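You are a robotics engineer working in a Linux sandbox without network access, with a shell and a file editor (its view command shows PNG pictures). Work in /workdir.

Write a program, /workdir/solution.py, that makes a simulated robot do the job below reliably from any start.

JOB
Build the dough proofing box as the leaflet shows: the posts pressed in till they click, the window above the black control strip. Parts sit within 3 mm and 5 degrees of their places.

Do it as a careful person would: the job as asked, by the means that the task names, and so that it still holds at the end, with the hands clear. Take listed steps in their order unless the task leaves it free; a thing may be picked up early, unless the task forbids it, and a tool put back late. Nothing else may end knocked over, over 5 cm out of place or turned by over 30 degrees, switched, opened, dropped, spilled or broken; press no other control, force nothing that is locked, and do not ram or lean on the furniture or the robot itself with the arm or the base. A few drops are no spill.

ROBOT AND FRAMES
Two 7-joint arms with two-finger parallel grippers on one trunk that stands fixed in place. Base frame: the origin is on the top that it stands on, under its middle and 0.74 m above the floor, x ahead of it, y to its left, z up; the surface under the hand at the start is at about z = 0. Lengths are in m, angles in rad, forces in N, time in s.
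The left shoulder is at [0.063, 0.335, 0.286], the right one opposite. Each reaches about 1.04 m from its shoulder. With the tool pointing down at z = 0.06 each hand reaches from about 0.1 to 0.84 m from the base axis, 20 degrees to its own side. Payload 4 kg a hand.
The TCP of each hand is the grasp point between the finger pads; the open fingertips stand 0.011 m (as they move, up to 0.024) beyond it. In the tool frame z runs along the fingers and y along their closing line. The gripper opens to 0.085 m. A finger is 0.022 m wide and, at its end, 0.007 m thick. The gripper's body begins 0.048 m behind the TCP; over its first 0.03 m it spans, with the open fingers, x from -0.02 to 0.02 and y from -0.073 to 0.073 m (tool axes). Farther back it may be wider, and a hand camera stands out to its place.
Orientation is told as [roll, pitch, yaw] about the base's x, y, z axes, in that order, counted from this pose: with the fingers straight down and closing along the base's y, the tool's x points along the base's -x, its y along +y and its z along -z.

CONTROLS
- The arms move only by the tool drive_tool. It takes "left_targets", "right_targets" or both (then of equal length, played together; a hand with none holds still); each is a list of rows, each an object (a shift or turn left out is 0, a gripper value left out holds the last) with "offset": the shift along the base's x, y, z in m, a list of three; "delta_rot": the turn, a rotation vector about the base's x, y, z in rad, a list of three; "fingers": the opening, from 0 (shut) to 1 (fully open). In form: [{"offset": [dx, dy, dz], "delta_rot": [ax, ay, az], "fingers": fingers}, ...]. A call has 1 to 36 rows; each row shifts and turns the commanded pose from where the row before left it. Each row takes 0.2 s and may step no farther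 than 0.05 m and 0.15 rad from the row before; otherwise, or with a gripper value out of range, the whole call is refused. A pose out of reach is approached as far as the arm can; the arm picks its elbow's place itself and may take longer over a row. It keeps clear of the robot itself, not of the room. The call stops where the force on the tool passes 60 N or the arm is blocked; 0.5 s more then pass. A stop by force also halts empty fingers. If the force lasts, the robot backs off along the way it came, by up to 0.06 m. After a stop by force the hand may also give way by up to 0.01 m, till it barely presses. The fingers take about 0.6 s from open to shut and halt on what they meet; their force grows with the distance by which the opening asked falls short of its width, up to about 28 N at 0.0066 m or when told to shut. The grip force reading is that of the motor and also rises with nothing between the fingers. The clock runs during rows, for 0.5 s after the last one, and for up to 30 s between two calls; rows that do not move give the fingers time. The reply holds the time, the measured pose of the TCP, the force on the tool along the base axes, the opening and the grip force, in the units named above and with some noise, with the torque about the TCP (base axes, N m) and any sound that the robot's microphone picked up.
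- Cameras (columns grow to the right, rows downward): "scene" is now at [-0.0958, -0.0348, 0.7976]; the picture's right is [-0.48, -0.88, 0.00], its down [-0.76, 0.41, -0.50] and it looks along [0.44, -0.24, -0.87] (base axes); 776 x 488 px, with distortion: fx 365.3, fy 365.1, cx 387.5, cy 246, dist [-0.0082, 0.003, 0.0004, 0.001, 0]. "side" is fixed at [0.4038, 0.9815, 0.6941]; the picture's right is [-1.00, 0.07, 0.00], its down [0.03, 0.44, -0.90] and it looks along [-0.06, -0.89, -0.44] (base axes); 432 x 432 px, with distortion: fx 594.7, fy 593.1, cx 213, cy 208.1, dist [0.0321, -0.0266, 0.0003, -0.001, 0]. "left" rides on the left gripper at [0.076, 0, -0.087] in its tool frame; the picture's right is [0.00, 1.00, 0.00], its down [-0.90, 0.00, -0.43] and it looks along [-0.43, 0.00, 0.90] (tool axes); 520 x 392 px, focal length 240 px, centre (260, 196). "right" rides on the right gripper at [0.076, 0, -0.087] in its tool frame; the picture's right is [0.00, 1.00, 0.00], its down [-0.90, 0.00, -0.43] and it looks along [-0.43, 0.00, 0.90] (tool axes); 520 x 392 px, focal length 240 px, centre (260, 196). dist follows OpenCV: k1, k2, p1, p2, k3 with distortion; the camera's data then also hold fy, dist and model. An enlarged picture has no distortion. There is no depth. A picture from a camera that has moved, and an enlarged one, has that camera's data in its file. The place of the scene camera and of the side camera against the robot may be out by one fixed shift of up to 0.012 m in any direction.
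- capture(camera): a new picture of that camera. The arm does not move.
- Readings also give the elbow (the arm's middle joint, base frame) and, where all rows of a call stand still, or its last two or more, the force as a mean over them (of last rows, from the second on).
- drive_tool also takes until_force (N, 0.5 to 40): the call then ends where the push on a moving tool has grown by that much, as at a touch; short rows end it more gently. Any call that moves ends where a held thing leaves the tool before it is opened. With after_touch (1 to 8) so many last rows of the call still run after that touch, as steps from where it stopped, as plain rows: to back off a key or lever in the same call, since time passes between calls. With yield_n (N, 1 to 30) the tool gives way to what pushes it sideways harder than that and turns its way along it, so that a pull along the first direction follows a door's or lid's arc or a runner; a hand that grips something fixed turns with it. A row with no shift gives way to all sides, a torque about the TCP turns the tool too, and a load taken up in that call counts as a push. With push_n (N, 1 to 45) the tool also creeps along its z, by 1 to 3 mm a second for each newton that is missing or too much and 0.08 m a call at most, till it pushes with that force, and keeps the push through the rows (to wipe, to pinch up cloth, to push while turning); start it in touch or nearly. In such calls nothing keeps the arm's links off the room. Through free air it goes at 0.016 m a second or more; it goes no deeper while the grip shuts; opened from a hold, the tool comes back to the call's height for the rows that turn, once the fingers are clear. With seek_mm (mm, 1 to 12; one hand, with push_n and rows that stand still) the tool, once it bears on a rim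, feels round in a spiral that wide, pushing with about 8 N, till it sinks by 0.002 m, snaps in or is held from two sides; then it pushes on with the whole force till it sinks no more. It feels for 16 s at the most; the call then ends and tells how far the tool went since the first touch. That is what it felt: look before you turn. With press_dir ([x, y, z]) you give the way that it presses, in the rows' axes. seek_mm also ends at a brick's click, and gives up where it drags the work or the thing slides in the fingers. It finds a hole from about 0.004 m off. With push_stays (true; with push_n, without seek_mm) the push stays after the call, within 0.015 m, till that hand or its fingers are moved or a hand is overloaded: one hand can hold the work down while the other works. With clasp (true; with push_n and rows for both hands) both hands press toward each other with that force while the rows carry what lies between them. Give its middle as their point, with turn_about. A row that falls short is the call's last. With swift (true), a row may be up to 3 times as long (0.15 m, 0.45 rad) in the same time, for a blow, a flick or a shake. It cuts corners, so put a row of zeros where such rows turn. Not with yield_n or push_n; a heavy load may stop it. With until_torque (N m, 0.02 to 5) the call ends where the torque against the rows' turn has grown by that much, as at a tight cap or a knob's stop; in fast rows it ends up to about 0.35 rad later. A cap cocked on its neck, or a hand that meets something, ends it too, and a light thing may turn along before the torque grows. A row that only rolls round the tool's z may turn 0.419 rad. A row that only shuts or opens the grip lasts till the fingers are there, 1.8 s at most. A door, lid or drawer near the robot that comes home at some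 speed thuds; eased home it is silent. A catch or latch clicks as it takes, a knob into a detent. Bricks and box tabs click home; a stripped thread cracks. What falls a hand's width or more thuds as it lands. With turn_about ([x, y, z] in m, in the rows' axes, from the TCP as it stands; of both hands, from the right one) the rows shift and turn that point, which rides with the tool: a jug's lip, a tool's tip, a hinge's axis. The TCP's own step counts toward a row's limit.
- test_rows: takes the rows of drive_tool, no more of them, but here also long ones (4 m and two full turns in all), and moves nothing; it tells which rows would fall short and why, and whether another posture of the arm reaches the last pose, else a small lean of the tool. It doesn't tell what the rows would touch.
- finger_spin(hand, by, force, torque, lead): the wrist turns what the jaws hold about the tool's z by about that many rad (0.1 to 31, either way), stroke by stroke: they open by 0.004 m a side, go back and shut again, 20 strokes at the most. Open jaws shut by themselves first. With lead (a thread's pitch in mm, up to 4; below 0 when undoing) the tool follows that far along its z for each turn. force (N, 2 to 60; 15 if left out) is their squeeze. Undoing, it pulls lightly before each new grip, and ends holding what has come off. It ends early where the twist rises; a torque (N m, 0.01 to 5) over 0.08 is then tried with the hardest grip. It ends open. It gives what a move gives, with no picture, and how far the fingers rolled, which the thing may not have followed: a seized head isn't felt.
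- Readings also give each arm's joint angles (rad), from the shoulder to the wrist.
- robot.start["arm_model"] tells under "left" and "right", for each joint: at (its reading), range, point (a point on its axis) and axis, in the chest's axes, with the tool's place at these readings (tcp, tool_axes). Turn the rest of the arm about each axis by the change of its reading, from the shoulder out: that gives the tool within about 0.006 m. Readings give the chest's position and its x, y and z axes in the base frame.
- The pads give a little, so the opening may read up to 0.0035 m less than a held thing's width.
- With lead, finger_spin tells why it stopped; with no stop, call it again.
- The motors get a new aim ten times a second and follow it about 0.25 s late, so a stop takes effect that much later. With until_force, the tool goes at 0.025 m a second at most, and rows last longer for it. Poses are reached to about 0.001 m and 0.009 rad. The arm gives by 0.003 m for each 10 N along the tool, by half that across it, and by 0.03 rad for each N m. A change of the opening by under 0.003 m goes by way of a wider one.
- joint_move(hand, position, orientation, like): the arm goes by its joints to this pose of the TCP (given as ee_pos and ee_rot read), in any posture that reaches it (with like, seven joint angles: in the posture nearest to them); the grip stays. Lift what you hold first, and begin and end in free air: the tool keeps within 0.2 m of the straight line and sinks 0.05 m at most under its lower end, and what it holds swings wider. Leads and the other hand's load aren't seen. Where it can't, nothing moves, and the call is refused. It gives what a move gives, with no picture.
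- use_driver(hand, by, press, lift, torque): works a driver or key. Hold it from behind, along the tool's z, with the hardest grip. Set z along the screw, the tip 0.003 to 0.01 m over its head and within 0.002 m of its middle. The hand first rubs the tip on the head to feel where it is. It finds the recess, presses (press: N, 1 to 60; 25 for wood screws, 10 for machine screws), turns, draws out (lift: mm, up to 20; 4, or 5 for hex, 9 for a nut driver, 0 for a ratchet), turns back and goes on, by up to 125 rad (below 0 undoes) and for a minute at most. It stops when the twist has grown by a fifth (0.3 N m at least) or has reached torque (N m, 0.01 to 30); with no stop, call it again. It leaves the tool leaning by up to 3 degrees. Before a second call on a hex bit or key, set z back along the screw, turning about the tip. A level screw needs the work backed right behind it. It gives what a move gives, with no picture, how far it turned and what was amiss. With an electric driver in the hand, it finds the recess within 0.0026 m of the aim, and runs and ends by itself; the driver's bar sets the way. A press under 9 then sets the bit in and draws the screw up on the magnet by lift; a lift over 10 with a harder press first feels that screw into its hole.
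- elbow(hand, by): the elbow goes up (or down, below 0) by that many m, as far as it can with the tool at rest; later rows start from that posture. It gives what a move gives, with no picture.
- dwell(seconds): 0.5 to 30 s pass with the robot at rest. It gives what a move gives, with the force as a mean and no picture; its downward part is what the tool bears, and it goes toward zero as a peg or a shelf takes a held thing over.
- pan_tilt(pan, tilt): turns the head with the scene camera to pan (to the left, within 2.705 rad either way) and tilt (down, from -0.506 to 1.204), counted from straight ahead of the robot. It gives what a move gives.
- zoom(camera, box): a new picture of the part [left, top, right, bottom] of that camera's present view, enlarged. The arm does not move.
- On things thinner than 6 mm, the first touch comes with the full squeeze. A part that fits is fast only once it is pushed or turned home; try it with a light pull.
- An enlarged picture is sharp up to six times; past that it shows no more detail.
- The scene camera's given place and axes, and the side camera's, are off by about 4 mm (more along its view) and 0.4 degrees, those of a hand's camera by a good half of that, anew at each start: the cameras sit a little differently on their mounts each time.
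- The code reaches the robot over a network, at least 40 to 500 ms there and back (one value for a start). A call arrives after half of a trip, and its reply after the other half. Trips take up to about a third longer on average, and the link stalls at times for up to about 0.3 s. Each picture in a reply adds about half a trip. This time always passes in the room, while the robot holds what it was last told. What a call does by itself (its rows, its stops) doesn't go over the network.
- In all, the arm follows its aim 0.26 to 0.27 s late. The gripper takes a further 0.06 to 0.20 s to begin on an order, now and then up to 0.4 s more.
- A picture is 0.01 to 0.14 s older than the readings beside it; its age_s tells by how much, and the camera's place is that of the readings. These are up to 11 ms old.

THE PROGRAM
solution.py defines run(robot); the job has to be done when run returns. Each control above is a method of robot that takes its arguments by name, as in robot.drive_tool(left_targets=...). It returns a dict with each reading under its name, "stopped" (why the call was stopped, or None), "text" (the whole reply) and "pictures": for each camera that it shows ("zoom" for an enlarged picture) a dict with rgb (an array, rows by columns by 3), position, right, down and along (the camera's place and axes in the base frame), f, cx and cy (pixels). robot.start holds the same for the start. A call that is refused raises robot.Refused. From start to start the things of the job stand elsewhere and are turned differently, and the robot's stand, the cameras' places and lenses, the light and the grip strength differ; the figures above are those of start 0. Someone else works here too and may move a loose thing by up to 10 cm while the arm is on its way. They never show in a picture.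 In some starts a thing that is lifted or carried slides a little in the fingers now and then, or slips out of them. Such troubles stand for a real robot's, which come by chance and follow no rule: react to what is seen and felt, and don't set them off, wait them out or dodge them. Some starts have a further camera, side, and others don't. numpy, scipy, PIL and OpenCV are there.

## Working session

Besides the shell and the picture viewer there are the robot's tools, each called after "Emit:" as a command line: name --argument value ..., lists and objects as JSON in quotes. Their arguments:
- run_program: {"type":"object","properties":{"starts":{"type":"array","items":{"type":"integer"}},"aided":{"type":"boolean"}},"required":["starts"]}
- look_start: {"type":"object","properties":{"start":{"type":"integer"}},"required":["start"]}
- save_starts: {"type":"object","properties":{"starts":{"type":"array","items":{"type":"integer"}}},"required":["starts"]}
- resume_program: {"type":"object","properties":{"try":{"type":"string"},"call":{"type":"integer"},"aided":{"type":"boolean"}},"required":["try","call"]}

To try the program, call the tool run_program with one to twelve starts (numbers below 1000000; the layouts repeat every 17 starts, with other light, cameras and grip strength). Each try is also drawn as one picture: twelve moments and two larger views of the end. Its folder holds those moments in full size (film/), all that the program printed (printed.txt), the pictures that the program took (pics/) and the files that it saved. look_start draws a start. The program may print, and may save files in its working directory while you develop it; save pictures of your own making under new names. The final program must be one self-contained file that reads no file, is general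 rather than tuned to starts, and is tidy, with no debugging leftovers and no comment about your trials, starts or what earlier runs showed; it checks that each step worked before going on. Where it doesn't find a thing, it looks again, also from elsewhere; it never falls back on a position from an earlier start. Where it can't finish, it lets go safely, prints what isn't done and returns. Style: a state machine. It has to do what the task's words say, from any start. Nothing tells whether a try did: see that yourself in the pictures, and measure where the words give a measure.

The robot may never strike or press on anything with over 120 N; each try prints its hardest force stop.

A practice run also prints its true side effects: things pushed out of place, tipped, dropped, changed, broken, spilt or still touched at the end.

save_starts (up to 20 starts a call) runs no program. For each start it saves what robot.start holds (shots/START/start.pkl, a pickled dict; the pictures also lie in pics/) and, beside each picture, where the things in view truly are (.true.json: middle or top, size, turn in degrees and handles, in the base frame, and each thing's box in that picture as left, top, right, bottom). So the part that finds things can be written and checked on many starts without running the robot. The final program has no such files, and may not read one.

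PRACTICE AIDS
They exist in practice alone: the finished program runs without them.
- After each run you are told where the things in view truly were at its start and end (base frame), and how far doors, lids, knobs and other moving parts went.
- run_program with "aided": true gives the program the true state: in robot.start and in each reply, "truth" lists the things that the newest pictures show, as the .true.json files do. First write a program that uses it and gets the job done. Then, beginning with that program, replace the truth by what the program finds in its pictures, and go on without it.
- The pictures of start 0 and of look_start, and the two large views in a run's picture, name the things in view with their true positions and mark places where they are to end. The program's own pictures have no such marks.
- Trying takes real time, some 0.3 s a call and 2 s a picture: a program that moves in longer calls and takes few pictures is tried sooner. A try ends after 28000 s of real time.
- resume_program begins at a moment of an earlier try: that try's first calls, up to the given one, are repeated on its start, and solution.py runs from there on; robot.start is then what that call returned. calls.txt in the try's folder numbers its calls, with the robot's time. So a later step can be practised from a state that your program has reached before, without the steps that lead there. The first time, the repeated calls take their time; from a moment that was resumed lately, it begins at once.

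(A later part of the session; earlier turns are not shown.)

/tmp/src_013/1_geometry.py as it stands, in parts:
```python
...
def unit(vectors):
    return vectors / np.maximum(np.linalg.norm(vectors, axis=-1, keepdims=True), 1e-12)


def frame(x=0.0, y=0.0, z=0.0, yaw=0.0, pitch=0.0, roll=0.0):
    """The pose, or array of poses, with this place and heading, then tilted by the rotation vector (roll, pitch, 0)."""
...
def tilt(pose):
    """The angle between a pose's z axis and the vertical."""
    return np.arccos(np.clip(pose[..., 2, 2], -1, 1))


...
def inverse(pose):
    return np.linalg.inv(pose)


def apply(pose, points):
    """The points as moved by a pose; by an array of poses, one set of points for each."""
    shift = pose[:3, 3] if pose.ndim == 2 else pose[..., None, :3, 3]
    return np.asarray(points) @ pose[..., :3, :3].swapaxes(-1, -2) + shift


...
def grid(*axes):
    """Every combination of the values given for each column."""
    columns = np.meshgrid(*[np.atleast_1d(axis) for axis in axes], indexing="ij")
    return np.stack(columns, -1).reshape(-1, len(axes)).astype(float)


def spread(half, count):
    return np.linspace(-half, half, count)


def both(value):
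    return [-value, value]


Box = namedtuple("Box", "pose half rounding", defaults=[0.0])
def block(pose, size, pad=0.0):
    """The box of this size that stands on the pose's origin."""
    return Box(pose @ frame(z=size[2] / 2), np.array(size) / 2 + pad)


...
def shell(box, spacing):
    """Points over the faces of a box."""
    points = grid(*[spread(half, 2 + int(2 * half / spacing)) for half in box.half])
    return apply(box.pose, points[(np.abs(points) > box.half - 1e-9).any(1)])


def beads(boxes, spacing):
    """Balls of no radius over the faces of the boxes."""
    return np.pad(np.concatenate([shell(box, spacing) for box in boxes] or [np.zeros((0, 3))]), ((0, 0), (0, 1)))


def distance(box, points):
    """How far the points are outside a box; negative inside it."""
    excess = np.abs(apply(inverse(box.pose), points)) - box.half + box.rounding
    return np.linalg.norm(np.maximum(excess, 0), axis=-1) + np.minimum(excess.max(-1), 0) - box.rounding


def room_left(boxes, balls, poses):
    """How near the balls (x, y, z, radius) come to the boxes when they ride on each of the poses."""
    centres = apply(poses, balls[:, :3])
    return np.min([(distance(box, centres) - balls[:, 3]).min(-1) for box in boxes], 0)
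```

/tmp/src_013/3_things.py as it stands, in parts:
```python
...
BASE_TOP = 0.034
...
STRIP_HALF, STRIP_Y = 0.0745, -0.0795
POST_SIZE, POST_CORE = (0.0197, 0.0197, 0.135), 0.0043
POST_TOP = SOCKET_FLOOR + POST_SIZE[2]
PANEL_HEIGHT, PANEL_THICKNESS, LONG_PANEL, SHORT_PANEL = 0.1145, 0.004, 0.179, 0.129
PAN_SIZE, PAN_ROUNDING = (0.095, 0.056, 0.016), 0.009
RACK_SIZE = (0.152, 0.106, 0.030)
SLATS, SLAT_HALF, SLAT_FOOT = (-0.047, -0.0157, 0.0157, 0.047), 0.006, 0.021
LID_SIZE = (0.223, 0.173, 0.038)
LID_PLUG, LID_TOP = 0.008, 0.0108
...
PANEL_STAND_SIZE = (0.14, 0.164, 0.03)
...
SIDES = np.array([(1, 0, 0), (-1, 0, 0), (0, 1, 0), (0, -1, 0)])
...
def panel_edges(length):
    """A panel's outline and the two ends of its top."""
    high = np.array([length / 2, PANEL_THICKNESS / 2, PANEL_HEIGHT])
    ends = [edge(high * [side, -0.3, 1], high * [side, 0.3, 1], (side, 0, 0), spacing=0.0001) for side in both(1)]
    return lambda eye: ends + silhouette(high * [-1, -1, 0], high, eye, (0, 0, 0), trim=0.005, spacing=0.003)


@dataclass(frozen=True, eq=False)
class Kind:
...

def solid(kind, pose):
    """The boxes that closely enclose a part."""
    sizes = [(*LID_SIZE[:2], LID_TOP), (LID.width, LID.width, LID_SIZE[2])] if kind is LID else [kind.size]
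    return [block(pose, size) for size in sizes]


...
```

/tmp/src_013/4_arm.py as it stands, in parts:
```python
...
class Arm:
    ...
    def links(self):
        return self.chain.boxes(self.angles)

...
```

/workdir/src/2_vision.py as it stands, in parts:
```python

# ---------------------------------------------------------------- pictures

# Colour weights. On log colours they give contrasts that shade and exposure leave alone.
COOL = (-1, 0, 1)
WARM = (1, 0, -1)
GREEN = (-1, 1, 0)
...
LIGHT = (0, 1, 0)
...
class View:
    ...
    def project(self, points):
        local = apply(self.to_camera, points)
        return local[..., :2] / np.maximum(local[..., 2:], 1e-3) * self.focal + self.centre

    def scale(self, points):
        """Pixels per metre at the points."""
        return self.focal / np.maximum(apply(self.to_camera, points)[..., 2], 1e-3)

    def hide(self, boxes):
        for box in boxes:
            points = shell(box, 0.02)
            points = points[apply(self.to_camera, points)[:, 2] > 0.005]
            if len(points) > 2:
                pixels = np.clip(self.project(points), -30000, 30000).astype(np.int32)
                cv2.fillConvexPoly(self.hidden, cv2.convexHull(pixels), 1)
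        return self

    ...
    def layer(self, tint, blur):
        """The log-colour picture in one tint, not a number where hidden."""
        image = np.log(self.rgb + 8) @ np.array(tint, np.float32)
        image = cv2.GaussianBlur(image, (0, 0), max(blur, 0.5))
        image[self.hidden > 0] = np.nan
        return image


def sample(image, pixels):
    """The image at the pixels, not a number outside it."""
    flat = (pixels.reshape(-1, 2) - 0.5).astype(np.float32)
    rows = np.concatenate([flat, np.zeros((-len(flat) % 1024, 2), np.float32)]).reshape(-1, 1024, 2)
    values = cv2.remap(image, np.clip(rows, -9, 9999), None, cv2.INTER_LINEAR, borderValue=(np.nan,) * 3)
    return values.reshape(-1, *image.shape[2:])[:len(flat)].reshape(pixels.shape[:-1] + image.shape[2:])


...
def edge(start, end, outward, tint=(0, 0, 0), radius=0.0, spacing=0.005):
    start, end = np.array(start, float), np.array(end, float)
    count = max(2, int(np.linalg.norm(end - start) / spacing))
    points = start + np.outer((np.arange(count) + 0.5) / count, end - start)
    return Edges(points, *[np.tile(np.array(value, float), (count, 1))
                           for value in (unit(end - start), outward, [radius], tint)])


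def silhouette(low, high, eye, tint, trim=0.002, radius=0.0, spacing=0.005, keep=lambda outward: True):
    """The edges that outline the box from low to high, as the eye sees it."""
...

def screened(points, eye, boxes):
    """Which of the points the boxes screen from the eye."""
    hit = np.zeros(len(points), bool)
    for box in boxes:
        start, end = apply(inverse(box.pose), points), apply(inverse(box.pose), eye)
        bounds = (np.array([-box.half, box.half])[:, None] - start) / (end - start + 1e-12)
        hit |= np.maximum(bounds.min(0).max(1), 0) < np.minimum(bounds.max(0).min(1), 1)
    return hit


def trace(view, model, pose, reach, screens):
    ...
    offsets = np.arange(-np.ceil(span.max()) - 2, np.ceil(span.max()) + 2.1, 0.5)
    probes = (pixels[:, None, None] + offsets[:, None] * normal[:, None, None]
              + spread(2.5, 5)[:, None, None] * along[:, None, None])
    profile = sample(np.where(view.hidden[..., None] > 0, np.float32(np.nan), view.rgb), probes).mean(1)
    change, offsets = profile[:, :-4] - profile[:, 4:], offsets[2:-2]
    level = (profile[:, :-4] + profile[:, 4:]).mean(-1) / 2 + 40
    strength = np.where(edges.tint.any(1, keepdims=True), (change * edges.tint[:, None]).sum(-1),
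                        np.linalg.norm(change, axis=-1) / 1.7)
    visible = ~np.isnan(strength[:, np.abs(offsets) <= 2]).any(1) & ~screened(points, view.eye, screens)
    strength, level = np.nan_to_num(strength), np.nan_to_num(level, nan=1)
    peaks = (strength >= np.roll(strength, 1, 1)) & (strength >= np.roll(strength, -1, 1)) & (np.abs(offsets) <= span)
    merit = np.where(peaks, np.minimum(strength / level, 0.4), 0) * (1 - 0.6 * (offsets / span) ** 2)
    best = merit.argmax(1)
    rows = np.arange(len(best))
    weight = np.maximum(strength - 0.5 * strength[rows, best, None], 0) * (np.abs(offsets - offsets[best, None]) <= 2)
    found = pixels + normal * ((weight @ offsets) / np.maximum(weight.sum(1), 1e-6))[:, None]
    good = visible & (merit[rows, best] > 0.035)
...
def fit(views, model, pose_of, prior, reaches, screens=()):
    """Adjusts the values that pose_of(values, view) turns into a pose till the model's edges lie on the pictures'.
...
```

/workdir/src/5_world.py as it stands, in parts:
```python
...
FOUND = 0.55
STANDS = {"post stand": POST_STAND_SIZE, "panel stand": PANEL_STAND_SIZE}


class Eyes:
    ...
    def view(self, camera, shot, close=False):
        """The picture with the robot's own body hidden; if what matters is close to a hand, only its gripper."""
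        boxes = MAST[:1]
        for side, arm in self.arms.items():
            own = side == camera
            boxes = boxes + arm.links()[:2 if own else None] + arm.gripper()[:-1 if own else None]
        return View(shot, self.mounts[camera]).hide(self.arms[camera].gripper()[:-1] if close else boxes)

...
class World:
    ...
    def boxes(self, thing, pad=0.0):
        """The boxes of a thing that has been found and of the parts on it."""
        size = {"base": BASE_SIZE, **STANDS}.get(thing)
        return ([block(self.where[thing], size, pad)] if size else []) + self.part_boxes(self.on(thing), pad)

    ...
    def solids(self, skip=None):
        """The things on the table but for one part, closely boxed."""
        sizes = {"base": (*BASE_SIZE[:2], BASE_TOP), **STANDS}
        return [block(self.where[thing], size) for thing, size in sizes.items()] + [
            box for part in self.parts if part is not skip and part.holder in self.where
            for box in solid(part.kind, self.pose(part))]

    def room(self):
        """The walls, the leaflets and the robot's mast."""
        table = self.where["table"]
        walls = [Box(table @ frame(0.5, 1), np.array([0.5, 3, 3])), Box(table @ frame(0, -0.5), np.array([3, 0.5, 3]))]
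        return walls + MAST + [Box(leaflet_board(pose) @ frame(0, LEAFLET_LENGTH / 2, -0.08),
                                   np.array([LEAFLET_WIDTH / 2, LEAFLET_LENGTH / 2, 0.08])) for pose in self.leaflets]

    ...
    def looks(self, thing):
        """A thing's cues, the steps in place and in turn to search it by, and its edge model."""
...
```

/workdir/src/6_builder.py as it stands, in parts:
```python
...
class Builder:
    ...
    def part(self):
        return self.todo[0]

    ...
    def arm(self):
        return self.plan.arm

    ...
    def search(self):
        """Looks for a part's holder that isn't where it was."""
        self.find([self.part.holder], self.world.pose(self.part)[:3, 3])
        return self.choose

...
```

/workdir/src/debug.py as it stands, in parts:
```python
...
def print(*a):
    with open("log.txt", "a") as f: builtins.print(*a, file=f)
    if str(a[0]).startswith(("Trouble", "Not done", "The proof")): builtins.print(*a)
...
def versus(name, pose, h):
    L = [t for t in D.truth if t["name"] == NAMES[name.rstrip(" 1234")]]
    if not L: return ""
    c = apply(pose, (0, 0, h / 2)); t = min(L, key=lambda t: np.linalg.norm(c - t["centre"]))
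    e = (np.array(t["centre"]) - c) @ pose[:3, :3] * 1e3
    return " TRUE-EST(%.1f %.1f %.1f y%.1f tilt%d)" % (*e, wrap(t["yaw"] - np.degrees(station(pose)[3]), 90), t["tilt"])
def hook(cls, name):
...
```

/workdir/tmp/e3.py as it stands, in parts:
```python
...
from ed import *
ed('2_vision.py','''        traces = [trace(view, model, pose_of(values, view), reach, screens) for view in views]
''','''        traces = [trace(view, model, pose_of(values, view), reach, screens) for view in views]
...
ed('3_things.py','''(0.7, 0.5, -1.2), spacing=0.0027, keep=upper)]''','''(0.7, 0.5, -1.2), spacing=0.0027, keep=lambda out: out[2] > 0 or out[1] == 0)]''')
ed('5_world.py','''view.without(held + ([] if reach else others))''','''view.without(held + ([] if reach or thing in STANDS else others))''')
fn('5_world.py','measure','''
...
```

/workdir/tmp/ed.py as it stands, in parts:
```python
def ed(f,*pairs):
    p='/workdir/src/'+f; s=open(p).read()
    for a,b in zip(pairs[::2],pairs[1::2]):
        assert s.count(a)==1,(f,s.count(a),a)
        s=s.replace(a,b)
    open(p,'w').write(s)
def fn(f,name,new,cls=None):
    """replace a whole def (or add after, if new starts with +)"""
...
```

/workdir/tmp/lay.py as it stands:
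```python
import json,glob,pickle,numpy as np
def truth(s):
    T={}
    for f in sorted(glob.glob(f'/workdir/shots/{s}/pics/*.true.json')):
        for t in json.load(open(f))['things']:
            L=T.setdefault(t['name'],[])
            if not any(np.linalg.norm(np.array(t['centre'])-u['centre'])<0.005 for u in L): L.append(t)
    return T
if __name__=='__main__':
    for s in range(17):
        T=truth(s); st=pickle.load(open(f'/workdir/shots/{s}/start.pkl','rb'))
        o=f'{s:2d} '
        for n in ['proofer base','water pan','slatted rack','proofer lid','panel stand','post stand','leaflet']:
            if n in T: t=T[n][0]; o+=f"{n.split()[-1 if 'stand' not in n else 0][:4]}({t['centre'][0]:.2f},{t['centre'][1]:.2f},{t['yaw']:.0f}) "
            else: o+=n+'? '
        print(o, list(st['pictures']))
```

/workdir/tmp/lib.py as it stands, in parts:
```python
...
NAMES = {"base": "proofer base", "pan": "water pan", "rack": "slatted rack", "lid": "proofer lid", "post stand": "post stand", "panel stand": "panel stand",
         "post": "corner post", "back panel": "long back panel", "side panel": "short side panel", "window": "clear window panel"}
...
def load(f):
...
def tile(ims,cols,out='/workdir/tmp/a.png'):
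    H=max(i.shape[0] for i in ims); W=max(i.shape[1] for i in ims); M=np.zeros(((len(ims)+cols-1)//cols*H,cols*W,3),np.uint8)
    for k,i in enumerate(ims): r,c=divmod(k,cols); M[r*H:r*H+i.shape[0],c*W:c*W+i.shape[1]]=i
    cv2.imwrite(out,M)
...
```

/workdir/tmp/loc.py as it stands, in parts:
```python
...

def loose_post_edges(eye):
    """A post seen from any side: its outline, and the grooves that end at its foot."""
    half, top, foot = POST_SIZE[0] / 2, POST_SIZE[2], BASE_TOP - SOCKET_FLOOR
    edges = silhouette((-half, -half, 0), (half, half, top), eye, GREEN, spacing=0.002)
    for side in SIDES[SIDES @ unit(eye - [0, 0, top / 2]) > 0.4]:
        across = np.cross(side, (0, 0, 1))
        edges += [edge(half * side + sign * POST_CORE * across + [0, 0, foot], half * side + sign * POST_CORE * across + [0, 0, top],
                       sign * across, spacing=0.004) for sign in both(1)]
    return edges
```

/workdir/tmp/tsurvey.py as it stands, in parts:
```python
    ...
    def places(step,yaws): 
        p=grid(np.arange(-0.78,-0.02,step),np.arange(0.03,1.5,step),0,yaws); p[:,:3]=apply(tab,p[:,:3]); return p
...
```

View /workdir/tmp/a.png

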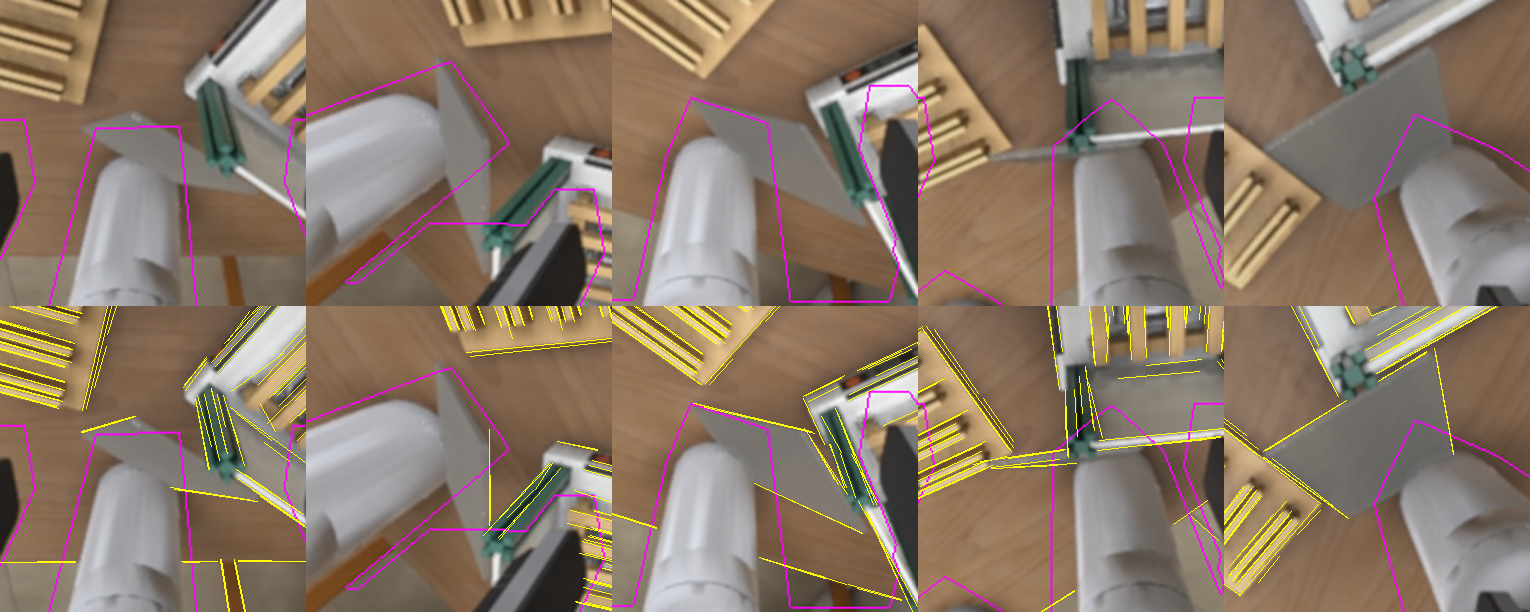

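```bash
cd /workdir; cp -r src /tmp/src_026; grep -h "placed" runs/013_*/log.txt | sed 's/TRUE-EST//; s/  */ /g; s/ [1-4] / /' | awk '{k=$2; print}' | sort | awk '{ if ($2!=p) n=0; p=$2; if (n++<7) print }' | cut -c1-130
```

```text
 placed back panel (-0.1 0.7 -0.3 y0.1 tilt0) fit 0.98/110 [-0. 0.1 0. -0.8 -2.7 -0.5]
 placed back panel (0.5 -0.2 -0.3 y-0.1 tilt0) fit 1.00/110 [-0. -0.2 0.6 0.1 -2.6 1. ]
 placed back panel (0.5 -0.5 -0.3 y-0.2 tilt0) fit 1.00/112 [-0. 0.1 -0. 1.1 -1.8 -2.5]
 placed back panel (0.6 1.0 -0.3 y-0.5 tilt0) fit 1.00/112 [-0. 0.4 0.3 0.2 -2.3 -2. ]
 placed back panel (1.5 -1.1 -0.3 y0.2 tilt0) fit 0.89/100 [ 0. -0.1 0. 3.8 2.7 -0.7]
 placed back panel (1.5 0.2 -0.3 y-0.1 tilt0) fit 1.00/112 [ 0. -0. -0. -0.1 3.3 1.6]
 placed back panel (1.6 0.6 -0.3 y0.6 tilt0) fit 1.00/112 [ 0. -0.2 0. 3.7 -1.9 1.1]
 placed lid (-1.8 0.7 0.0 y0.3 tilt0) fit 1.00/146 [-1. -0.1 0.1 2. -0.2 3.9]
 placed lid (0.1 0.7 0.0 y-0.4 tilt0) fit 1.00/129 [-0.4 -0.3 0.4 0.9 -1.5 1.9]
 placed lid (0.2 -0.4 0.0 y0.5 tilt0) fit 1.00/135 [ 0.8 -0.4 0.3 3.5 -1.9 -0.2]
 placed lid (0.9 0.1 0.0 y-0.1 tilt0) fit 1.00/150 [0.7 0.3 0.1 2.8 2.3 1.7]
 placed pan (-0.1 0.0 0.0 y0.7 tilt0) fit 0.93/84 [-0.3 -0.1 -1.3 4.1 0.5 -1.5]
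 placed pan (-0.1 0.7 0.0 y0.3 tilt0) fit 0.90/81 [-0.4 0.2 -0.6 1.3 9.9 -2.8]
 placed pan (-0.5 -0.3 0.0 y-0.0 tilt0) fit 0.92/83 [ 1.4 0.1 -4.7 1.8 -1.6 -3.3]
 placed pan (-0.5 -0.6 0.0 y0.1 tilt0) fit 0.87/78 [ 0.6 -0.2 -1. 11. -2.1 4.6]
 placed pan (-0.8 0.5 0.0 y-0.2 tilt0) fit 0.92/83 [ -0.1 -0.5 -0.1 1.3 -14.2 2.7]
 placed pan (-1.8 -0.4 0.0 y0.2 tilt0) fit 0.94/85 [ 0. -0. -3.7 5. -14. 1.9]
 placed pan (0.3 -1.1 0.0 y-0.2 tilt0) fit 0.94/85 [ 0.9 -0.3 -2.9 6.5 -15.6 4. ]
 placed post (-0.0 0.1 0.5 y-0.3 tilt0) fit 0.92/72 [-0.4 -0.3 1. -2.9 3.9 -3.8]
 placed post (-0.1 -0.0 0.5 y0.1 tilt0) fit 1.00/78 [-1. 0.2 1.2 1.8 3.4 1.8]
 placed post (-0.1 -0.3 0.5 y0.1 tilt0) fit 1.00/78 [-0.6 -0. 0.4 -4.1 3.6 -0.5]
 placed post (-0.1 0.6 0.5 y-0.4 tilt0) fit 1.00/78 [-1.3 0.2 1.4 -2.3 5.2 2.2]
 placed post (-0.2 1.3 0.5 y0.1 tilt0) fit 1.00/48 [-0.2 0.1 0.1 -0.1 2.7 2. ]
 placed post (-0.3 -0.6 0.5 y-0.2 tilt0) fit 1.00/78 [-0.4 0. 1.2 -2.3 -0.6 -0.8]
 placed post (-0.3 -1.3 0.5 y-0.5 tilt0) fit 1.00/78 [-0.8 -0.1 0.3 0.3 7.3 -1.4]
 placed rack (-0.2 -0.6 0.0 y0.1 tilt0) fit 1.00/227 [-0.7 -0.1 -1.6 3.6 0.6 2.8]
 placed rack (-0.5 -1.0 0.0 y-0.3 tilt0) fit 1.00/222 [ 0.2 -0.9 -1. 0.1 -2. 3. ]
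 placed rack (-0.8 -0.6 0.0 y-0.2 tilt0) fit 1.00/222 [-0. -0.9 -1.1 -0.8 -1.5 5.3]
 placed rack (-1.0 0.9 0.0 y0.3 tilt0) fit 1.00/228 [-0.5 0.3 -1.4 4.5 -0.7 -3.4]
 placed rack (-1.1 -0.6 0.0 y0.4 tilt0) fit 1.00/232 [ 0.5 -0. -1.7 0.4 -0.1 0.7]
 placed rack (0.3 0.6 0.0 y-0.0 tilt0) fit 1.00/232 [ 0. 0.7 -1.6 -0.8 -1.3 -4.7]
 placed rack (0.8 -0.0 0.0 y0.7 tilt0) fit 1.00/223 [ 0.5 -0.1 -1.6 8. -2.2 -4.7]
 placed side panel (-0.5 -0.1 -0.3 y0.3 tilt0) fit 1.00/78 [ 0. -0.2 0.1 2.1 0.1 0.8]
 placed side panel (-0.6 -0.6 -0.3 y0.6 tilt0) fit 1.00/61 [-0. 1. -0. 1.2 0.3 8.6]
 placed side panel (-0.9 0.1 -0.3 y-0.4 tilt0) fit 1.00/61 [-0. 0.2 0.1 1.8 -0.6 -1.3]
 placed side panel (-1.0 -0.7 -0.3 y-0.5 tilt0) fit 1.00/76 [-0. 0.1 0.3 -0.6 -1. -0.3]
 placed side panel (-1.6 -0.1 -0.3 y0.3 tilt0) fit 1.00/76 [-0. -0.1 0.4 -2. -0.1 0.7]
 placed side panel (0.1 -1.1 -0.3 y-0.1 tilt0) fit 1.00/73 [-0. -0.5 -0. -1. 0.5 0.3]
 placed side panel (0.1 0.8 -0.3 y-0.5 tilt0) fit 1.00/76 [-0. -0.3 -0.5 0.3 -0.9 1.6]
 placed window (0.1 0.6 -0.3 y0.5 tilt0) fit 0.95/93 [ -0.1 -5.9 0. -4.6 0.1 -17.4]
 placed window (0.3 -1.2 -0.3 y0.6 tilt0) fit 0.76/85 [-0. 0.3 -0.9 8.5 1. -1.7]
 placed window (0.6 0.2 -0.3 y-0.1 tilt0) fit 0.79/88 [ -0. 1.7 0.1 4.2 0.4 -11.1]
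 placed window (0.6 1.3 -0.3 y0.3 tilt0) fit 0.51/57 [ 0.1 2. 0. -34.8 -0. -2.8]
```

```bash
cd /workdir; grep -h "placed" runs/013_*/log.txt runs/012_*/log.txt | python3 -c "
import sys,re,numpy as np,collections
R=collections.defaultdict(list)
for l in sys.stdin:
    m=re.search(r'placed (\w+).*fit ([\d.]+)/(\d+) \[(.*)\]',l)
    if m: R[m[1]].append([float(m[2]),int(m[3])]+[abs(float(x)) for x in m[4].split()])
np.set_printoptions(precision=2,suppress=True,linewidth=200)
for k,v in R.items():
    v=np.array(v); print(k,len(v),'sup',np.percentile(v[:,0],[0,10,50]),'cnt',v[:,1].min(),'max',v[:,2:].max(0))
"; cat tmp/fake.py | head -60
```

```text
pan 20 sup [0.69 0.79 0.9 ] cnt 62.0 max [ 3.3  0.9  6.6 19.3 26.8  5.8]
rack 19 sup [1. 1. 1.] cnt 222.0 max [ 1.1  1.2  2.4  8.   3.6 11.2]
post 66 sup [0.85 0.91 0.99] cnt 41.0 max [1.6 0.6 1.8 7.7 7.7 4.9]
back 14 sup [0.89 0.97 1.  ] cnt 95.0 max [0.  0.4 0.7 5.3 3.3 2.5]
side 25 sup [0.96 1.   1.  ] cnt 61.0 max [0.  1.  0.9 3.2 1.7 8.6]
window 7 sup [0.51 0.53 0.79] cnt 57.0 max [ 0.1  5.9  1.1 37.6  1.9 17.4]
lid 7 sup [1. 1. 1.] cnt 129.0 max [2.  0.5 0.5 3.5 2.8 3.9]
"""Kinematic stand-in robot with true places: tests only the planning."""
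import sys,pickle,time,glob; sys.path.insert(0,'/workdir/tmp')
sys.argv=sys.argv+['']
from lay import truth
exec(''.join(open(f).read() for f in sorted(glob.glob('/workdir/src/[1-9]_*.py'))))
np.set_printoptions(precision=3,suppress=True,linewidth=200)
def tpose(s):
    T=truth(s%17); 
    for k,v in truth(s%17+17).items():
        if len(v)>len(T.get(k,[])): T[k]=v
    o={}
    def f(t,dy=0): return frame(t['centre'][0],t['centre'][1],0,np.radians(t['yaw']))@frame(y=dy)
    for k,n in dict(base='proofer base',lid='proofer lid',pan='water pan',rack='slatted rack').items(): o[k]=f(T[n][0])
    o['panel stand']=f(T['long back panel'][0],-0.063)
    o['post stand']=frame(*np.mean([t['centre'][:2] for t in T['corner post']],0),0,np.radians(T['corner post'][0]['yaw']))
    return o
class Fake:
    class Refused(Exception): pass
    def __init__(s,n):
        s.start=pickle.load(open(f'/workdir/shots/{n}/start.pkl','rb')); s.r=dict(s.start); s.rows=0; s.worst=1; s.q=0
    def drive_tool(s,**k):
        h='left' if 'left_targets' in k else 'right'; arm=s.b.arms[h]; p=arm.pose; P=[]
        for r in k[h+'_targets']:
            assert np.linalg.norm(r.get('offset',[0]))<=0.05 and np.linalg.norm(r.get('delta_rot',[0]))<=0.15,r
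            p=p.copy(); p[:3,3]+=r.get('offset',0); p[:3,:3]=rigid((0,0,0),r.get('delta_rot',(0,0,0)))[:3,:3]@p[:3,:3]; P.append(station(p))
            if 'fingers' in r: s.r[h+'_opening']=r['fingers']*0.085 or s.b.part.kind.width
        s.rows+=len(P)+2.5
        q,j,miss=arm.chain.follow(arm.angles,np.array([P])); room=arm.clearance(np.array([P]),j,s.b.fixed(arm))[0]
        if (miss[0]>0.003 or room<0.01) and s.state not in('align','seat','release'): print('   !! miss %.3f room %.3f'%(miss[0],room),s.state,s.b.todo[0].name if s.b.todo else '',q[0,-1])
        s.r=dict(s.r); s.r[h+'_joint angles']=q[0,-1]; s.r[h+'_ee_pos']=p[:3,3]; s.r[h+'_ee_rot']=Rotation.from_matrix((p@frame(yaw=np.pi))[:3,:3]).as_euler('xyz'); s.r['stopped']=None
        return s.r
    def joint_move(s,hand,like,**k): s.r=dict(s.r); s.r[hand+'_joint angles']=np.array(like); s.rows+=12; s.q+=1; return s.r
    def dwell(s,**k): return s.r
def test(n):
    f=Fake(n); b=Builder(f); f.b=b; tp=tpose(n); t0=time.time()
    v0=b.eyes.view('scene',f.start['pictures']['scene']); b.world.find_room(v0); b.world.find_room=lambda v:True
    b.eyes.look=lambda *a:None; b.find=lambda *a:b.world.where.update(tp); b.world.track=lambda *a:True; b.measure_hold=lambda *a:None; b.world.measure=lambda *a,**k:Fit(None,None,0.7,9); b.check=lambda:(b.todo.pop(0),b.choose)[1]; b.link.__class__.sounds=property(lambda s:'snap',lambda s,v:None)
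    def cal(): b.eyes.calibrated.add(b.arm.side); b.part.tries-=1; return b.choose
    b.calibrate=cal; st=b.survey; o=''
    try:
        while st:
            f.state=st.__name__; st=st()
            if f.state=='grip': g=station(b.plan.grip); o+=' %s:%s%.1f'%(b.part.name[:2],b.arm.side[0],b.plan_cost)+('(%.0f,%.2f)'%(g[0]*1e3,g[4]) if g[0] or abs(g[4])>0.01 else '')
    except Trouble as t: o+=' TROUBLE %s in %s %s'%(t,f.state,b.part.name)
    print(n,o,'sim %.0f cpu %.0f jm %d'%(f.rows*0.2,time.time()-t0,f.q),flush=True)
if __name__=='__main__':
    for n in eval(sys.argv[1]): test(n)
```

```bash
cd /workdir; cat > tmp/e1.py <<'EOF'
import sys; sys.path.insert(0,'/workdir/tmp')
from ed import *
ed('1_geometry.py','''    points = grid(*[spread(half, 2 + int(2 * half / spacing)) for half in box.half])
    return apply(box.pose, points[(np.abs(points) > box.half - 1e-9).any(1)])
''','''    points = grid(*[spread(half, 2 + int(2 * half / spacing)) for half in box.half])
    points = points[(np.abs(points) > box.half - 1e-9).any(1)]
    core = np.clip(points, box.rounding - box.half, box.half - box.rounding)
    return apply(box.pose, core + box.rounding * unit(points - core))


def rod(start, end, radius):
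    """The rounded box around the line from start to end."""
    z = unit(end - start)
    x = unit(np.cross(z, np.eye(3)[np.argmin(np.abs(z))]))
    pose = np.eye(4)
    pose[:3] = np.column_stack([x, np.cross(z, x), z, (start + end) / 2])
    return Box(pose, np.array([radius, radius, np.linalg.norm(end - start) / 2 + radius]), radius)


def wire_frame(box):
    """A box's twelve edges, each as a pair of points."""
    corners = apply(box.pose, grid(both(1), both(1), both(1)) * box.half)
    return corners[[(corner, corner + bit) for corner in range(8) for bit in (1, 2, 4) if not corner & bit]]


def lengths(lines):
    return np.linalg.norm(lines[..., 1, :] - lines[..., 0, :], axis=-1)
''','''

# ---------------------------------------------------------------- pictures
''' if 0 else '''    return np.min([(distance(box, centres) - balls[:, 3]).min(-1) for box in boxes], 0)
''','''    return np.min([(distance(box, centres) - balls[:, 3]).min(-1) for box in boxes], 0)


def ball_gap(balls, others, poses):
    """How near the other balls, riding on each of the poses, come to the first ones."""
    apart = np.linalg.norm(apply(poses, others[:, :3])[..., None, :] - balls[:, :3], axis=-1)
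    return (apart - others[:, 3:] - balls[:, 3]).min((-2, -1))


def first_hit(start, rays, boxes):
    """After how many of its lengths each ray from the start enters one of the boxes."""
    nearest = np.full(rays.shape[:-1], np.inf)
    for box in boxes:
        origin = apply(inverse(box.pose), start)
        inward = 1 / (rays @ box.pose[:3, :3] + 1e-12)
        middle, half = -origin * inward, box.half * np.abs(inward)
        enter, leave = (middle - half).max(-1), (middle + half).min(-1)
        nearest = np.where((enter < leave) & (leave > 0), np.minimum(nearest, enter), nearest)
    return nearest


def distinct(items, merit, places, apart, most):
    """The best items, leaving out those whose place is near that of a better one."""
    left, kept = np.argsort(-merit), []
    while len(left) and len(kept) < most:
        kept.append(left[0])
        left = left[np.linalg.norm(places[left] - places[left[0]], axis=1) > apart]
    return items[kept]
''')
fn('4_arm.py','rod','')
fn('2_vision.py','screened','')
ed('2_vision.py','& ~screened(points, view.eye, screens)','& (first_hit(view.eye, points - view.eye, screens) > 1)',
'''            points = shell(box, 0.02)
''','''            points = np.maximum(shell(box, 0.02), (-np.inf, -np.inf, 0))
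''','''    def scale(self, points):''','''    def rays(self, pixels):
        """The directions from the eye through the pixels, each one metre deep."""
        local = np.concatenate([(pixels - self.centre) / self.focal, np.ones((*pixels.shape[:-1], 1))], -1)
        return local @ self.to_camera[:3, :3]

    def scale(self, points):''')
open('/workdir/src/2_vision.py','a').write('''

# What a thing in any pose is found by: its straight edges, and points inside its outline
# that exceed the table by `contrast` in `tint`.
Shape = namedtuple("Shape", "wires inside tint contrast")
SLANTS = 12
UNSEEN = 0.3    # what a point that can't be seen counts for


def slant(lines):
    along = lines[..., 1, :] - lines[..., 0, :]
    return np.arctan2(along[..., 1], along[..., 0]) * SLANTS / np.pi


def dotted(lines, count):
    """Evenly spaced points on each line."""
    shares = (np.arange(count)[:, None] + 0.5) / count
    return lines[..., :1, :] * (1 - shares) + lines[..., 1:, :] * shares


class Sketch:
    """The straight strokes in a view that aren't edges of the known boxes, and its colour."""

    def __init__(self, view, known, shape):
        self.view, self.size = view, np.array(view.hidden.shape[::-1])
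        detector = cv2.createLineSegmentDetector(cv2.LSD_REFINE_STD, 0.8, 0.6, 1.0)
        strokes = [np.zeros((0, 2, 2))]
        for tint, gain in ((LIGHT, 70), (COOL, 120), (GREEN, 120)):
            image = np.log(view.rgb + 8) @ np.array(tint, np.float32)
            lines = detector.detect(np.uint8(np.clip(128 + gain * (image - (image.max() + image.min()) / 2), 0, 255)))[0]
            strokes += [] if lines is None else [lines.reshape(-1, 2, 2) + 0.5]
        strokes = np.concatenate(strokes)
        wires = np.concatenate([wire_frame(box) for box in known])
        wires = wires[(apply(view.to_camera, wires)[..., 2] > 0.03).all(1)]
        apart = self.distances(view.project(wires))[(self.bins(strokes), *self.cells(dotted(strokes, 5)))]
        strokes = strokes[(apart.mean(1) > 2.5) & (sample(np.float32(view.hidden), strokes.mean(1)) == 0)]
        self.strokes = strokes[lengths(strokes) > 18]
        self.apart = self.distances(strokes[lengths(strokes) > 7])
        pixels = grid(np.arange(self.size[1]), np.arange(self.size[0]))[:, ::-1] + 0.5
        self.depth = np.where(view.hidden, 0, first_hit(view.eye, view.rays(pixels), known).reshape(view.hidden.shape))
        colour = view.layer(shape.tint, 1)
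        self.colour = np.clip(3 * (colour - np.nanpercentile(colour, 20)) / shape.contrast - 2, 0, 1)

    def distances(self, lines):
        """For each slant, how far each pixel is from a line of that slant."""
        canvas = np.ones((SLANTS, *self.view.hidden.shape), np.uint8)
        for line, angle in zip(np.int32(lines), slant(lines)):
            for index in (np.floor(angle), np.ceil(angle)):
                cv2.line(canvas[int(index) % SLANTS], *line, 0)
        return np.array([cv2.distanceTransform(layer, cv2.DIST_L2, 3) for layer in canvas])

    @staticmethod
    def bins(lines):
        return np.int32(np.round(slant(lines)))[..., None] % SLANTS

    def cells(self, pixels):
        return np.moveaxis(np.int32(np.clip(pixels, 0, self.size - 1)), -1, 0)[::-1]

    def read(self, points, value):
        """The mean over the points of value(rows, columns, pixels per metre)."""
        pixels, scale = self.view.project(points), self.view.scale(points)
        rows, columns = self.cells(pixels)
        seen = ((pixels > 0) & (pixels < self.size)).all(-1) & (self.view.focal / scale < self.depth[rows, columns] + 0.006)
        return np.where(seen, value(rows, columns, scale), UNSEEN).mean(-1)

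    def on_strokes(self, wires, slack, count):
        """From 0 to 1, how well strokes follow that many points on each wire, within the slack."""
        bins = self.bins(self.view.project(wires))
        return self.read(dotted(wires, count), lambda rows, columns, scale:
                         np.maximum(1 - (self.apart[bins, rows, columns] / (1.5 + slack * scale)) ** 2, 0))

    def in_colour(self, points):
        return self.read(points, lambda rows, columns, _: self.colour[rows, columns])


def space_lines(sketches, most=60):
    """The edges over the table that the sketches agree on best."""
    lines = []
    for first, second in itertools.combinations(sketches, 2):
        rays, others = first.view.rays(first.strokes), second.view.rays(second.strokes)
        normals = unit(np.cross(others[:, 0], others[:, 1]))
        slope = np.einsum("sek,tk->ste", rays, normals)
        depth = (normals @ (second.view.eye - first.view.eye))[:, None] / np.where(np.abs(slope) < 0.05, np.inf, slope)
        ends = first.view.eye + rays[:, None] * depth[..., None]
        stroke, other = np.nonzero(((ends[..., 2] > -0.005) & (ends[..., 2] < 0.24) & (depth > 0.05)).all(-1))
        ends, target = ends[stroke, other], second.strokes[other]
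        along = target[:, 1] - target[:, 0]
        share = np.einsum("sek,sk->se", second.view.project(ends) - target[:, :1], along) / lengths(target)[:, None] ** 2
        lines.append(ends[np.ptp(np.clip(share, 0, 1), axis=1) > 0.4 * np.maximum(np.ptp(share, axis=1), 1)])
    lines = np.concatenate(lines)
    lines = lines[(lengths(lines) > 0.03) & (lengths(lines) < 0.24)]
    merit = np.mean([sketch.on_strokes(lines, 0, 8) for sketch in sketches], 0) + np.minimum(lengths(lines), 0.1)
    return distinct(lines, merit, lines.mean(1), 0.008, most)


def hunches(sketches, shape):
    """The poses that lay one of a shape's wires on an edge in space."""
    lines = space_lines(sketches)
    spins = frame(yaw=np.arange(-np.pi, np.pi, np.pi / 36))
    poses = [np.zeros((0, 4, 4))]
    for wire in shape.wires[(shape.wires.sum(1)[:, :2] >= 0).all(1)]:
        for line in np.concatenate([lines, lines[:, ::-1]]):
            spare = lengths(wire) - lengths(line)
            if spare > -0.01:
                slides = frame(z=spread(max(spare, 0) / 2, 1 + int(np.clip(spare / 0.008, 0, 2))))
                poses.append((rod(*line, 0).pose @ slides[:, None] @ spins @ inverse(rod(*wire, 0).pose)).reshape(-1, 4, 4))
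    return np.concatenate(poses)


def likeness(sketches, shape, poses, slack):
    """From 0 to 1, how well the sketches show the shape in each pose."""
    wires = apply(poses, shape.wires.reshape(-1, 3)).reshape(len(poses), *shape.wires.shape)
    weight = np.sqrt(lengths(shape.wires))
    outline = np.mean([sketch.on_strokes(wires, slack, 4) for sketch in sketches], 0) @ weight / weight.sum()
    return outline * (1 + np.mean([sketch.in_colour(apply(poses, shape.inside)) for sketch in sketches], 0)) / 2
''')

s=open('/workdir/src/3_things.py').read()
a=s.index('@dataclass(frozen=True'); b=s.index('def solid(')
s=s[:a]+'''def loose_post_edges(eye):
    """A post seen from any side: its outline, and its grooves, which end above its foot."""
    half, top = POST_SIZE[0] / 2, POST_SIZE[2]
    edges = silhouette((-half, -half, 0), (half, half, top), eye, (0, 0, 0), spacing=0.002)
    for side in SIDES[SIDES @ unit(eye - [0, 0, top / 2]) > 0.4]:
        across, foot = 0.003 * np.cross(side, (0, 0, 1)), half * side + [0, 0, POST_FOOT]
        edges.append(edge(foot - across, foot + across, (0, 0, 1), spacing=0.001))
        edges += [edge(foot + rim, foot + rim + [0, 0, top - POST_FOOT], unit(rim), spacing=0.004) for rim in both(across)]
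    return edges


def rectangle(half):
    """The sides of the rectangle between the two half sizes that aren't zero."""
    wires = np.unique(wire_frame(Box(np.eye(4), np.array(half))), axis=0)
    return wires[lengths(wires) > 0]


def plate_shape(size, height):
    wires = rectangle((size[0] / 2, size[1] / 2, 0)) + [0, 0, height]
    return Shape(wires, grid(both(size[0] / 4), both(size[1] / 4), height), COOL, 0.3)


def panel_shape(length):
    wires = rectangle((length / 2, 0, PANEL_HEIGHT / 2)) + [0, 0, PANEL_HEIGHT / 2]
    return Shape(wires, grid(spread(0.35 * length, 3), 0, (0.02, 0.057, 0.095)), COOL, 0.3)


POST_SHAPE = Shape(wire_frame(block(np.eye(4), POST_SIZE)), grid(0, 0, np.linspace(0.01, 0.125, 6)), GREEN, 0.65)
RACK_SHAPE = Shape(np.concatenate([rectangle((RACK_SIZE[0] / 2, SLAT_HALF, 0)) + [0, y, RACK_SIZE[2]] for y in SLATS]),
                   grid(both(0.04), SLATS, RACK_SIZE[2]), LIGHT, 0.5)


@dataclass(frozen=True, eq=False)
class Kind:
    """How a kind of part looks, and how it is gripped and seated. Heights are those of the part's foot."""
    size: tuple
    edges: object
    shape: Shape
    grip_height: float          # of the TCP above the foot
    width: float                # opening that holds it
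    gape: float                 # opening that passes over it
    headings: int               # evenly spaced turns of the hand that can grip it
    symmetry: int               # evenly spaced turns at which it fits its seat
    offsets: tuple              # where along it the fingers may grip
    look_height: float          # how far above the grip the hand stands to see it whole
    entry: float                # height over the table at which it starts to enter its seat
    slack: float                # how far above its seat a touch may stop it once it has entered
    push: float                 # the force that takes it over the lead-in of its seat

    @property
    def turns(self):
        return np.arange(self.symmetry) * 2 * np.pi / self.symmetry

    @property
    def centre(self):
        return frame(z=self.size[2] / 2)

    @property
    def flips(self):
        """The ways up in which it is the same."""
        upended = self.centre @ frame(pitch=np.pi) @ inverse(self.centre)
        return np.array([np.eye(4), upended] if self in PANELS else [np.eye(4)])


PAN = Kind(PAN_SIZE, pan_edges, plate_shape(PAN_SIZE, PAN_SIZE[2]),
           0.022, 0.056, 0.078, 2, 2, (0, -0.02, 0.02), 0.12, 0.039, 0.012, 4)
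RACK = Kind(RACK_SIZE, rack_edges, RACK_SHAPE, 0.039, 0.0435, 0.050, 2, 2, (0, -0.02, 0.02), 0.15, 0.039, 0.008, 4)
POST = Kind(POST_SIZE, post_edges, POST_SHAPE, 0.125, 0.02, 0.04, 4, 4, (0,), 0.12, BASE_TOP, 0.013, 9)
LONG, SHORT = (Kind((length, PANEL_THICKNESS, PANEL_HEIGHT), panel_edges(length), panel_shape(length),
                    0.106, PANEL_THICKNESS, 0.032, 2, 2, (0, -0.015, 0.015), 0.13, POST_TOP, 0.02, 6)
               for length in (LONG_PANEL, SHORT_PANEL))
LID = Kind(LID_SIZE, lid_edges, plate_shape(LID_SIZE, LID_TOP), 0.040, 0.029, 0.064, 12, 2, (0,), 0.2, POST_TOP, 0.004, 5)
PANELS = (LONG, SHORT)
LID_SEAT = POST_TOP - LID_PLUG


@dataclass(eq=False)
class Part:
    """A part lies at `offset` in the frame of its `holder`: itself, a stand, the base or a hand."""
    name: str
    kind: Kind
    seats: list
    holder: str
    offset: np.ndarray
    tries: int = 0
    astray: bool = False        # it has lain, or lies, otherwise than it was set out


'''+s[b:]
s=s.replace('POST_SIZE, POST_CORE = (0.0197, 0.0197, 0.135), 0.0043','POST_SIZE, POST_CORE, POST_FOOT = (0.0197, 0.0197, 0.135), 0.0043, 0.02')
open('/workdir/src/3_things.py','w').write(s)

open('/workdir/src/5_world.py','a').write('''
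    def fit_loose(self, part, views, pose, reaches):
        """Fits a part's edges in the views, free in all six ways, starting from this pose."""
        kind = part.kind
        return fit(views, loose_post_edges if kind is POST else kind.edges,
                   lambda v, _: pose @ kind.centre @ frame(*v) @ inverse(kind.centre),
                   (0.005, 0.005, 0.005, 0.1, 0.1, 0.1), reaches, self.solids(part))

    def plausible(self, part, poses):
        """Which of the poses a part may have come to rest in: on something, and not where another one is."""
        kind, bed = part.kind, [TABLE_TOP] + self.solids(part) + self.room() + [arm.links()[0] for arm in self.arms.values()]
        body = beads(solid(kind, np.eye(4)), 0.012)
        centres = (poses @ kind.centre)[:, :3, 3]
        good = apply(poses, shell(block(np.eye(4), kind.size), 1))[..., 2].min(1) > (-0.03 if kind is LID else -0.006)
        good &= (kind in (POST, *PANELS)) | (tilt(poses) < 1.3)
        for other in self.parts:
            if other is not part and (other.kind is kind or {kind, other.kind} == {*PANELS}):
                good &= distance(block(self.pose(other), other.kind.size), centres) > 0.008
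        if len(poses) < 100:
            good &= room_left(bed, body, poses) < 0.008
        return good

    def spot(self, part, views, expected=()):
        """Searches the views for a part in any pose. Gives its likeliest pose and how like it that looks."""
        kind = part.kind
        sketches = [Sketch(view, self.solids(part), kind.shape) for view in views]
        poses = hunches(sketches, kind.shape)
        poses = poses[self.plausible(part, poses)]
        poses = distinct(poses, likeness(sketches, kind.shape, poses, 0.004), (poses @ kind.centre)[:, :3, 3], 0.008, 8)
        fits = [self.fit_loose(part, views, pose, (0.006, 0.003, 0.0015)) for pose in (*poses, *expected)]
        poses = np.array([result.pose for result in fits]).reshape(-1, 4, 4)
        merit = likeness(sketches, kind.shape, poses, 0.002) * self.plausible(part, poses)
        return max(zip(poses, merit), key=lambda pair: pair[1], default=(None, 0))
''')
ed('5_world.py','''"panel stand": PANEL_STAND_SIZE}
''','''"panel stand": PANEL_STAND_SIZE}
TABLE_TOP = Box(frame(z=-0.5), np.array([3, 3, 0.5]))
''')
EOF
python3 tmp/e1.py; cat > tmp/tl.py <<'EOF'
exec(open('/workdir/tmp/lib.py').read())
CASES=[('012_start41',180,202),('013_start54',153,175),('012_start46',402,423),('013_start36',232,253),('013_start43',62,83),('012_start46',40,62),('012_start46',83,106),('013_start55',40,62),('012_start45',66,89),('012_start45',105,126),('012_start45',142,163),('012_start36',242,265),('012_start38',344,366)]
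def case(k,wide=True):
    r,a,b=CASES[k]
    L=[load(f) for f in sorted(glob.glob('/workdir/runs/%s/v*lost*'%r)) if a<=int(os.path.basename(f)[1:4])<=b]
    return [s for s in L if s.d['camera']!='scene' and (s.v.focal<260)==wide]
def truth(L):
    n=NAMES[L[0].part.name.rstrip(' 1234')]; T={}
    for s in L:
        for t in s.T:
            if t['name']==n: T[tuple(t['centre'])]=(t['centre'],t['yaw'],t['tilt'])
    return list(T.values())
def show(tag,pose,kind,T):
    m=(pose@kind.centre)[:3,3]; t=min(T,key=lambda t:np.linalg.norm(m-t[0])) if T else None
    print('   ',tag,m,'tilt %.0f'%np.degrees(tilt(pose)),t and (np.round((t[0]-m)*1e3,1),t[1:]))
if __name__=='__main__':
  ims=[]
  for k in eval(sys.argv[1]):
    L=case(k); s=L[-1]; w=s.w; part=s.part; kind=part.kind; w.where.pop(part.name,None); t0=time.time(); T=truth(L)
    pose,merit=w.spot(part,[x.v for x in L])
    if pose is None: print(k,'none'); continue
    show('%d %s %.2f t%.1f'%(k,part.name,merit,time.time()-t0),pose,kind,T)
    s=L[0]; canvas(s,1); wire(s,block(pose,kind.size)); ims.append(s.img)
    if len(sys.argv)>2:
        Z=[x.v for x in case(k,False)]
        for g in [pose]+[pose@kind.centre@frame(pitch=np.pi)@inverse(kind.centre)]*(kind is POST):
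            f=w.fit_loose(part,Z,g,(0.004,0.002,0.001)); show('     zoom %.2f/%d'%(f.support,f.count),f.pose,kind,T)
  tile(ims,3)
EOF
python3 tmp/tl.py "range(13)" 1
```

```text
    0 post 3 0.33 t6.0 [0.405 0.303 0.009] tilt 89 (array([-0.4, -0.4,  1.4]), (-12.0, 90))
         zoom 0.73/498 [0.406 0.303 0.008] tilt 89 (array([-0.7, -0.5,  2. ]), (-12.0, 90))
         zoom 0.77/511 [0.406 0.303 0.008] tilt 90 (array([-0.7, -0.4,  1.9]), (-12.0, 90))
    1 post 3 0.36 t5.3 [0.483 0.096 0.068] tilt 0 (array([-1.7,  0.1,  0.3]), (159.0, 0))
         zoom 0.74/608 [0.483 0.096 0.068] tilt 0 (array([-1.8, -0.1,  0.3]), (159.0, 0))
         zoom 0.73/605 [0.483 0.096 0.068] tilt 180 (array([-1.7, -0.1,  0.2]), (159.0, 0))
    2 window 0.53 t5.5 [ 0.152 -0.353  0.07 ] tilt 90 (array([-0.4,  0.9, -0.1]), (143.0, 90))
         zoom 0.69/305 [ 0.152 -0.353  0.07 ] tilt 90 (array([-0.4,  0.8, -0.2]), (143.0, 90))
    3 side panel 1 0.72 t6.4 [0.362 0.428 0.091] tilt 176 (array([ -1.6,   0.2, -26.3]), (-81.0, 4))
         zoom 0.56/445 [0.362 0.428 0.092] tilt 176 (array([ -1.6,   0.1, -27.2]), (-81.0, 4))
    4 rack 0.81 t5.1 [ 0.404 -0.233  0.053] tilt 1 (array([0.4, 0.5, 1.1]), (96.0, 0))
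         zoom 0.99/1188 [ 0.404 -0.233  0.053] tilt 0 (array([0.4, 0.5, 1.1]), (96.0, 0))
    5 pan 0.88 t4.0 [ 0.312 -1.048  0.011] tilt 8 (array([ 0.9,  0.9, -3.3]), (-87.0, 0))
         zoom 0.75/337 [ 0.312 -1.048  0.009] tilt 2 (array([ 0.7,  0.6, -1.1]), (-87.0, 0))
    6 pan 0.87 t4.5 [ 0.341 -0.915  0.015] tilt 10 (array([0.3, 1.8, 0.3]), (-139.0, 9))
         zoom 0.94/336 [ 0.341 -0.914  0.015] tilt 10 (array([ 0.3,  0.8, -0.1]), (-139.0, 9))
    7 pan 0.80 t4.0 [ 0.382 -0.782  0.006] tilt 2 (array([1. , 2.2, 1.9]), (-105.0, 0))
         zoom 0.87/321 [ 0.382 -0.781  0.007] tilt 2 (array([1.4, 1.4, 1.1]), (-105.0, 0))
    8 rack 0.71 t3.8 [ 0.57  -0.624  0.015] tilt 0 (array([-0.6, -0.8, -0.3]), (-111.0, 0))
         zoom 0.99/1194 [ 0.57  -0.624  0.015] tilt 0 (array([-0.6, -0.8,  0.4]), (-111.0, 0))
    9 rack 0.74 t3.7 [ 0.569 -0.624  0.015] tilt 0 (array([-1.,  0., -0.]), (-109.0, 0))
         zoom 0.99/1132 [ 0.569 -0.624  0.014] tilt 0 (array([-1. ,  0. ,  0.7]), (-109.0, 0))
    10 rack 0.71 t4.0 [ 0.568 -0.623  0.016] tilt 0 (array([-0.2, -0.7, -0.5]), (-108.0, 0))
         zoom 1.00/1140 [ 0.568 -0.623  0.015] tilt 0 (array([-0.2, -0.7,  0.2]), (-108.0, 0))
    11 post 4 0.37 t5.2 [0.509 0.489 0.086] tilt 169 (array([ -1.5,   0.9, -10.3]), (-179.0, 11))
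         zoom 0.75/543 [0.506 0.489 0.077] tilt 169 (array([ 0.5,  1. , -0.6]), (-179.0, 11))
         zoom 0.76/549 [0.506 0.489 0.076] tilt 11 (array([ 0.6,  1. , -0.1]), (-179.0, 11))
    12 window 0.50 t5.7 [ 0.108 -0.11   0.064] tilt 3 (array([-0.7, -1.6,  0.5]), (-82.0, 3))
         zoom 0.83/387 [ 0.108 -0.111  0.064] tilt 3 (array([-0.6, -1.5,  0.7]), (-82.0, 3))
numpy/_core/_methods.py:134: RuntimeWarning: overflow encountered in reduce
  ret = umr_sum(arr, axis, dtype, out, keepdims, where=where)
```

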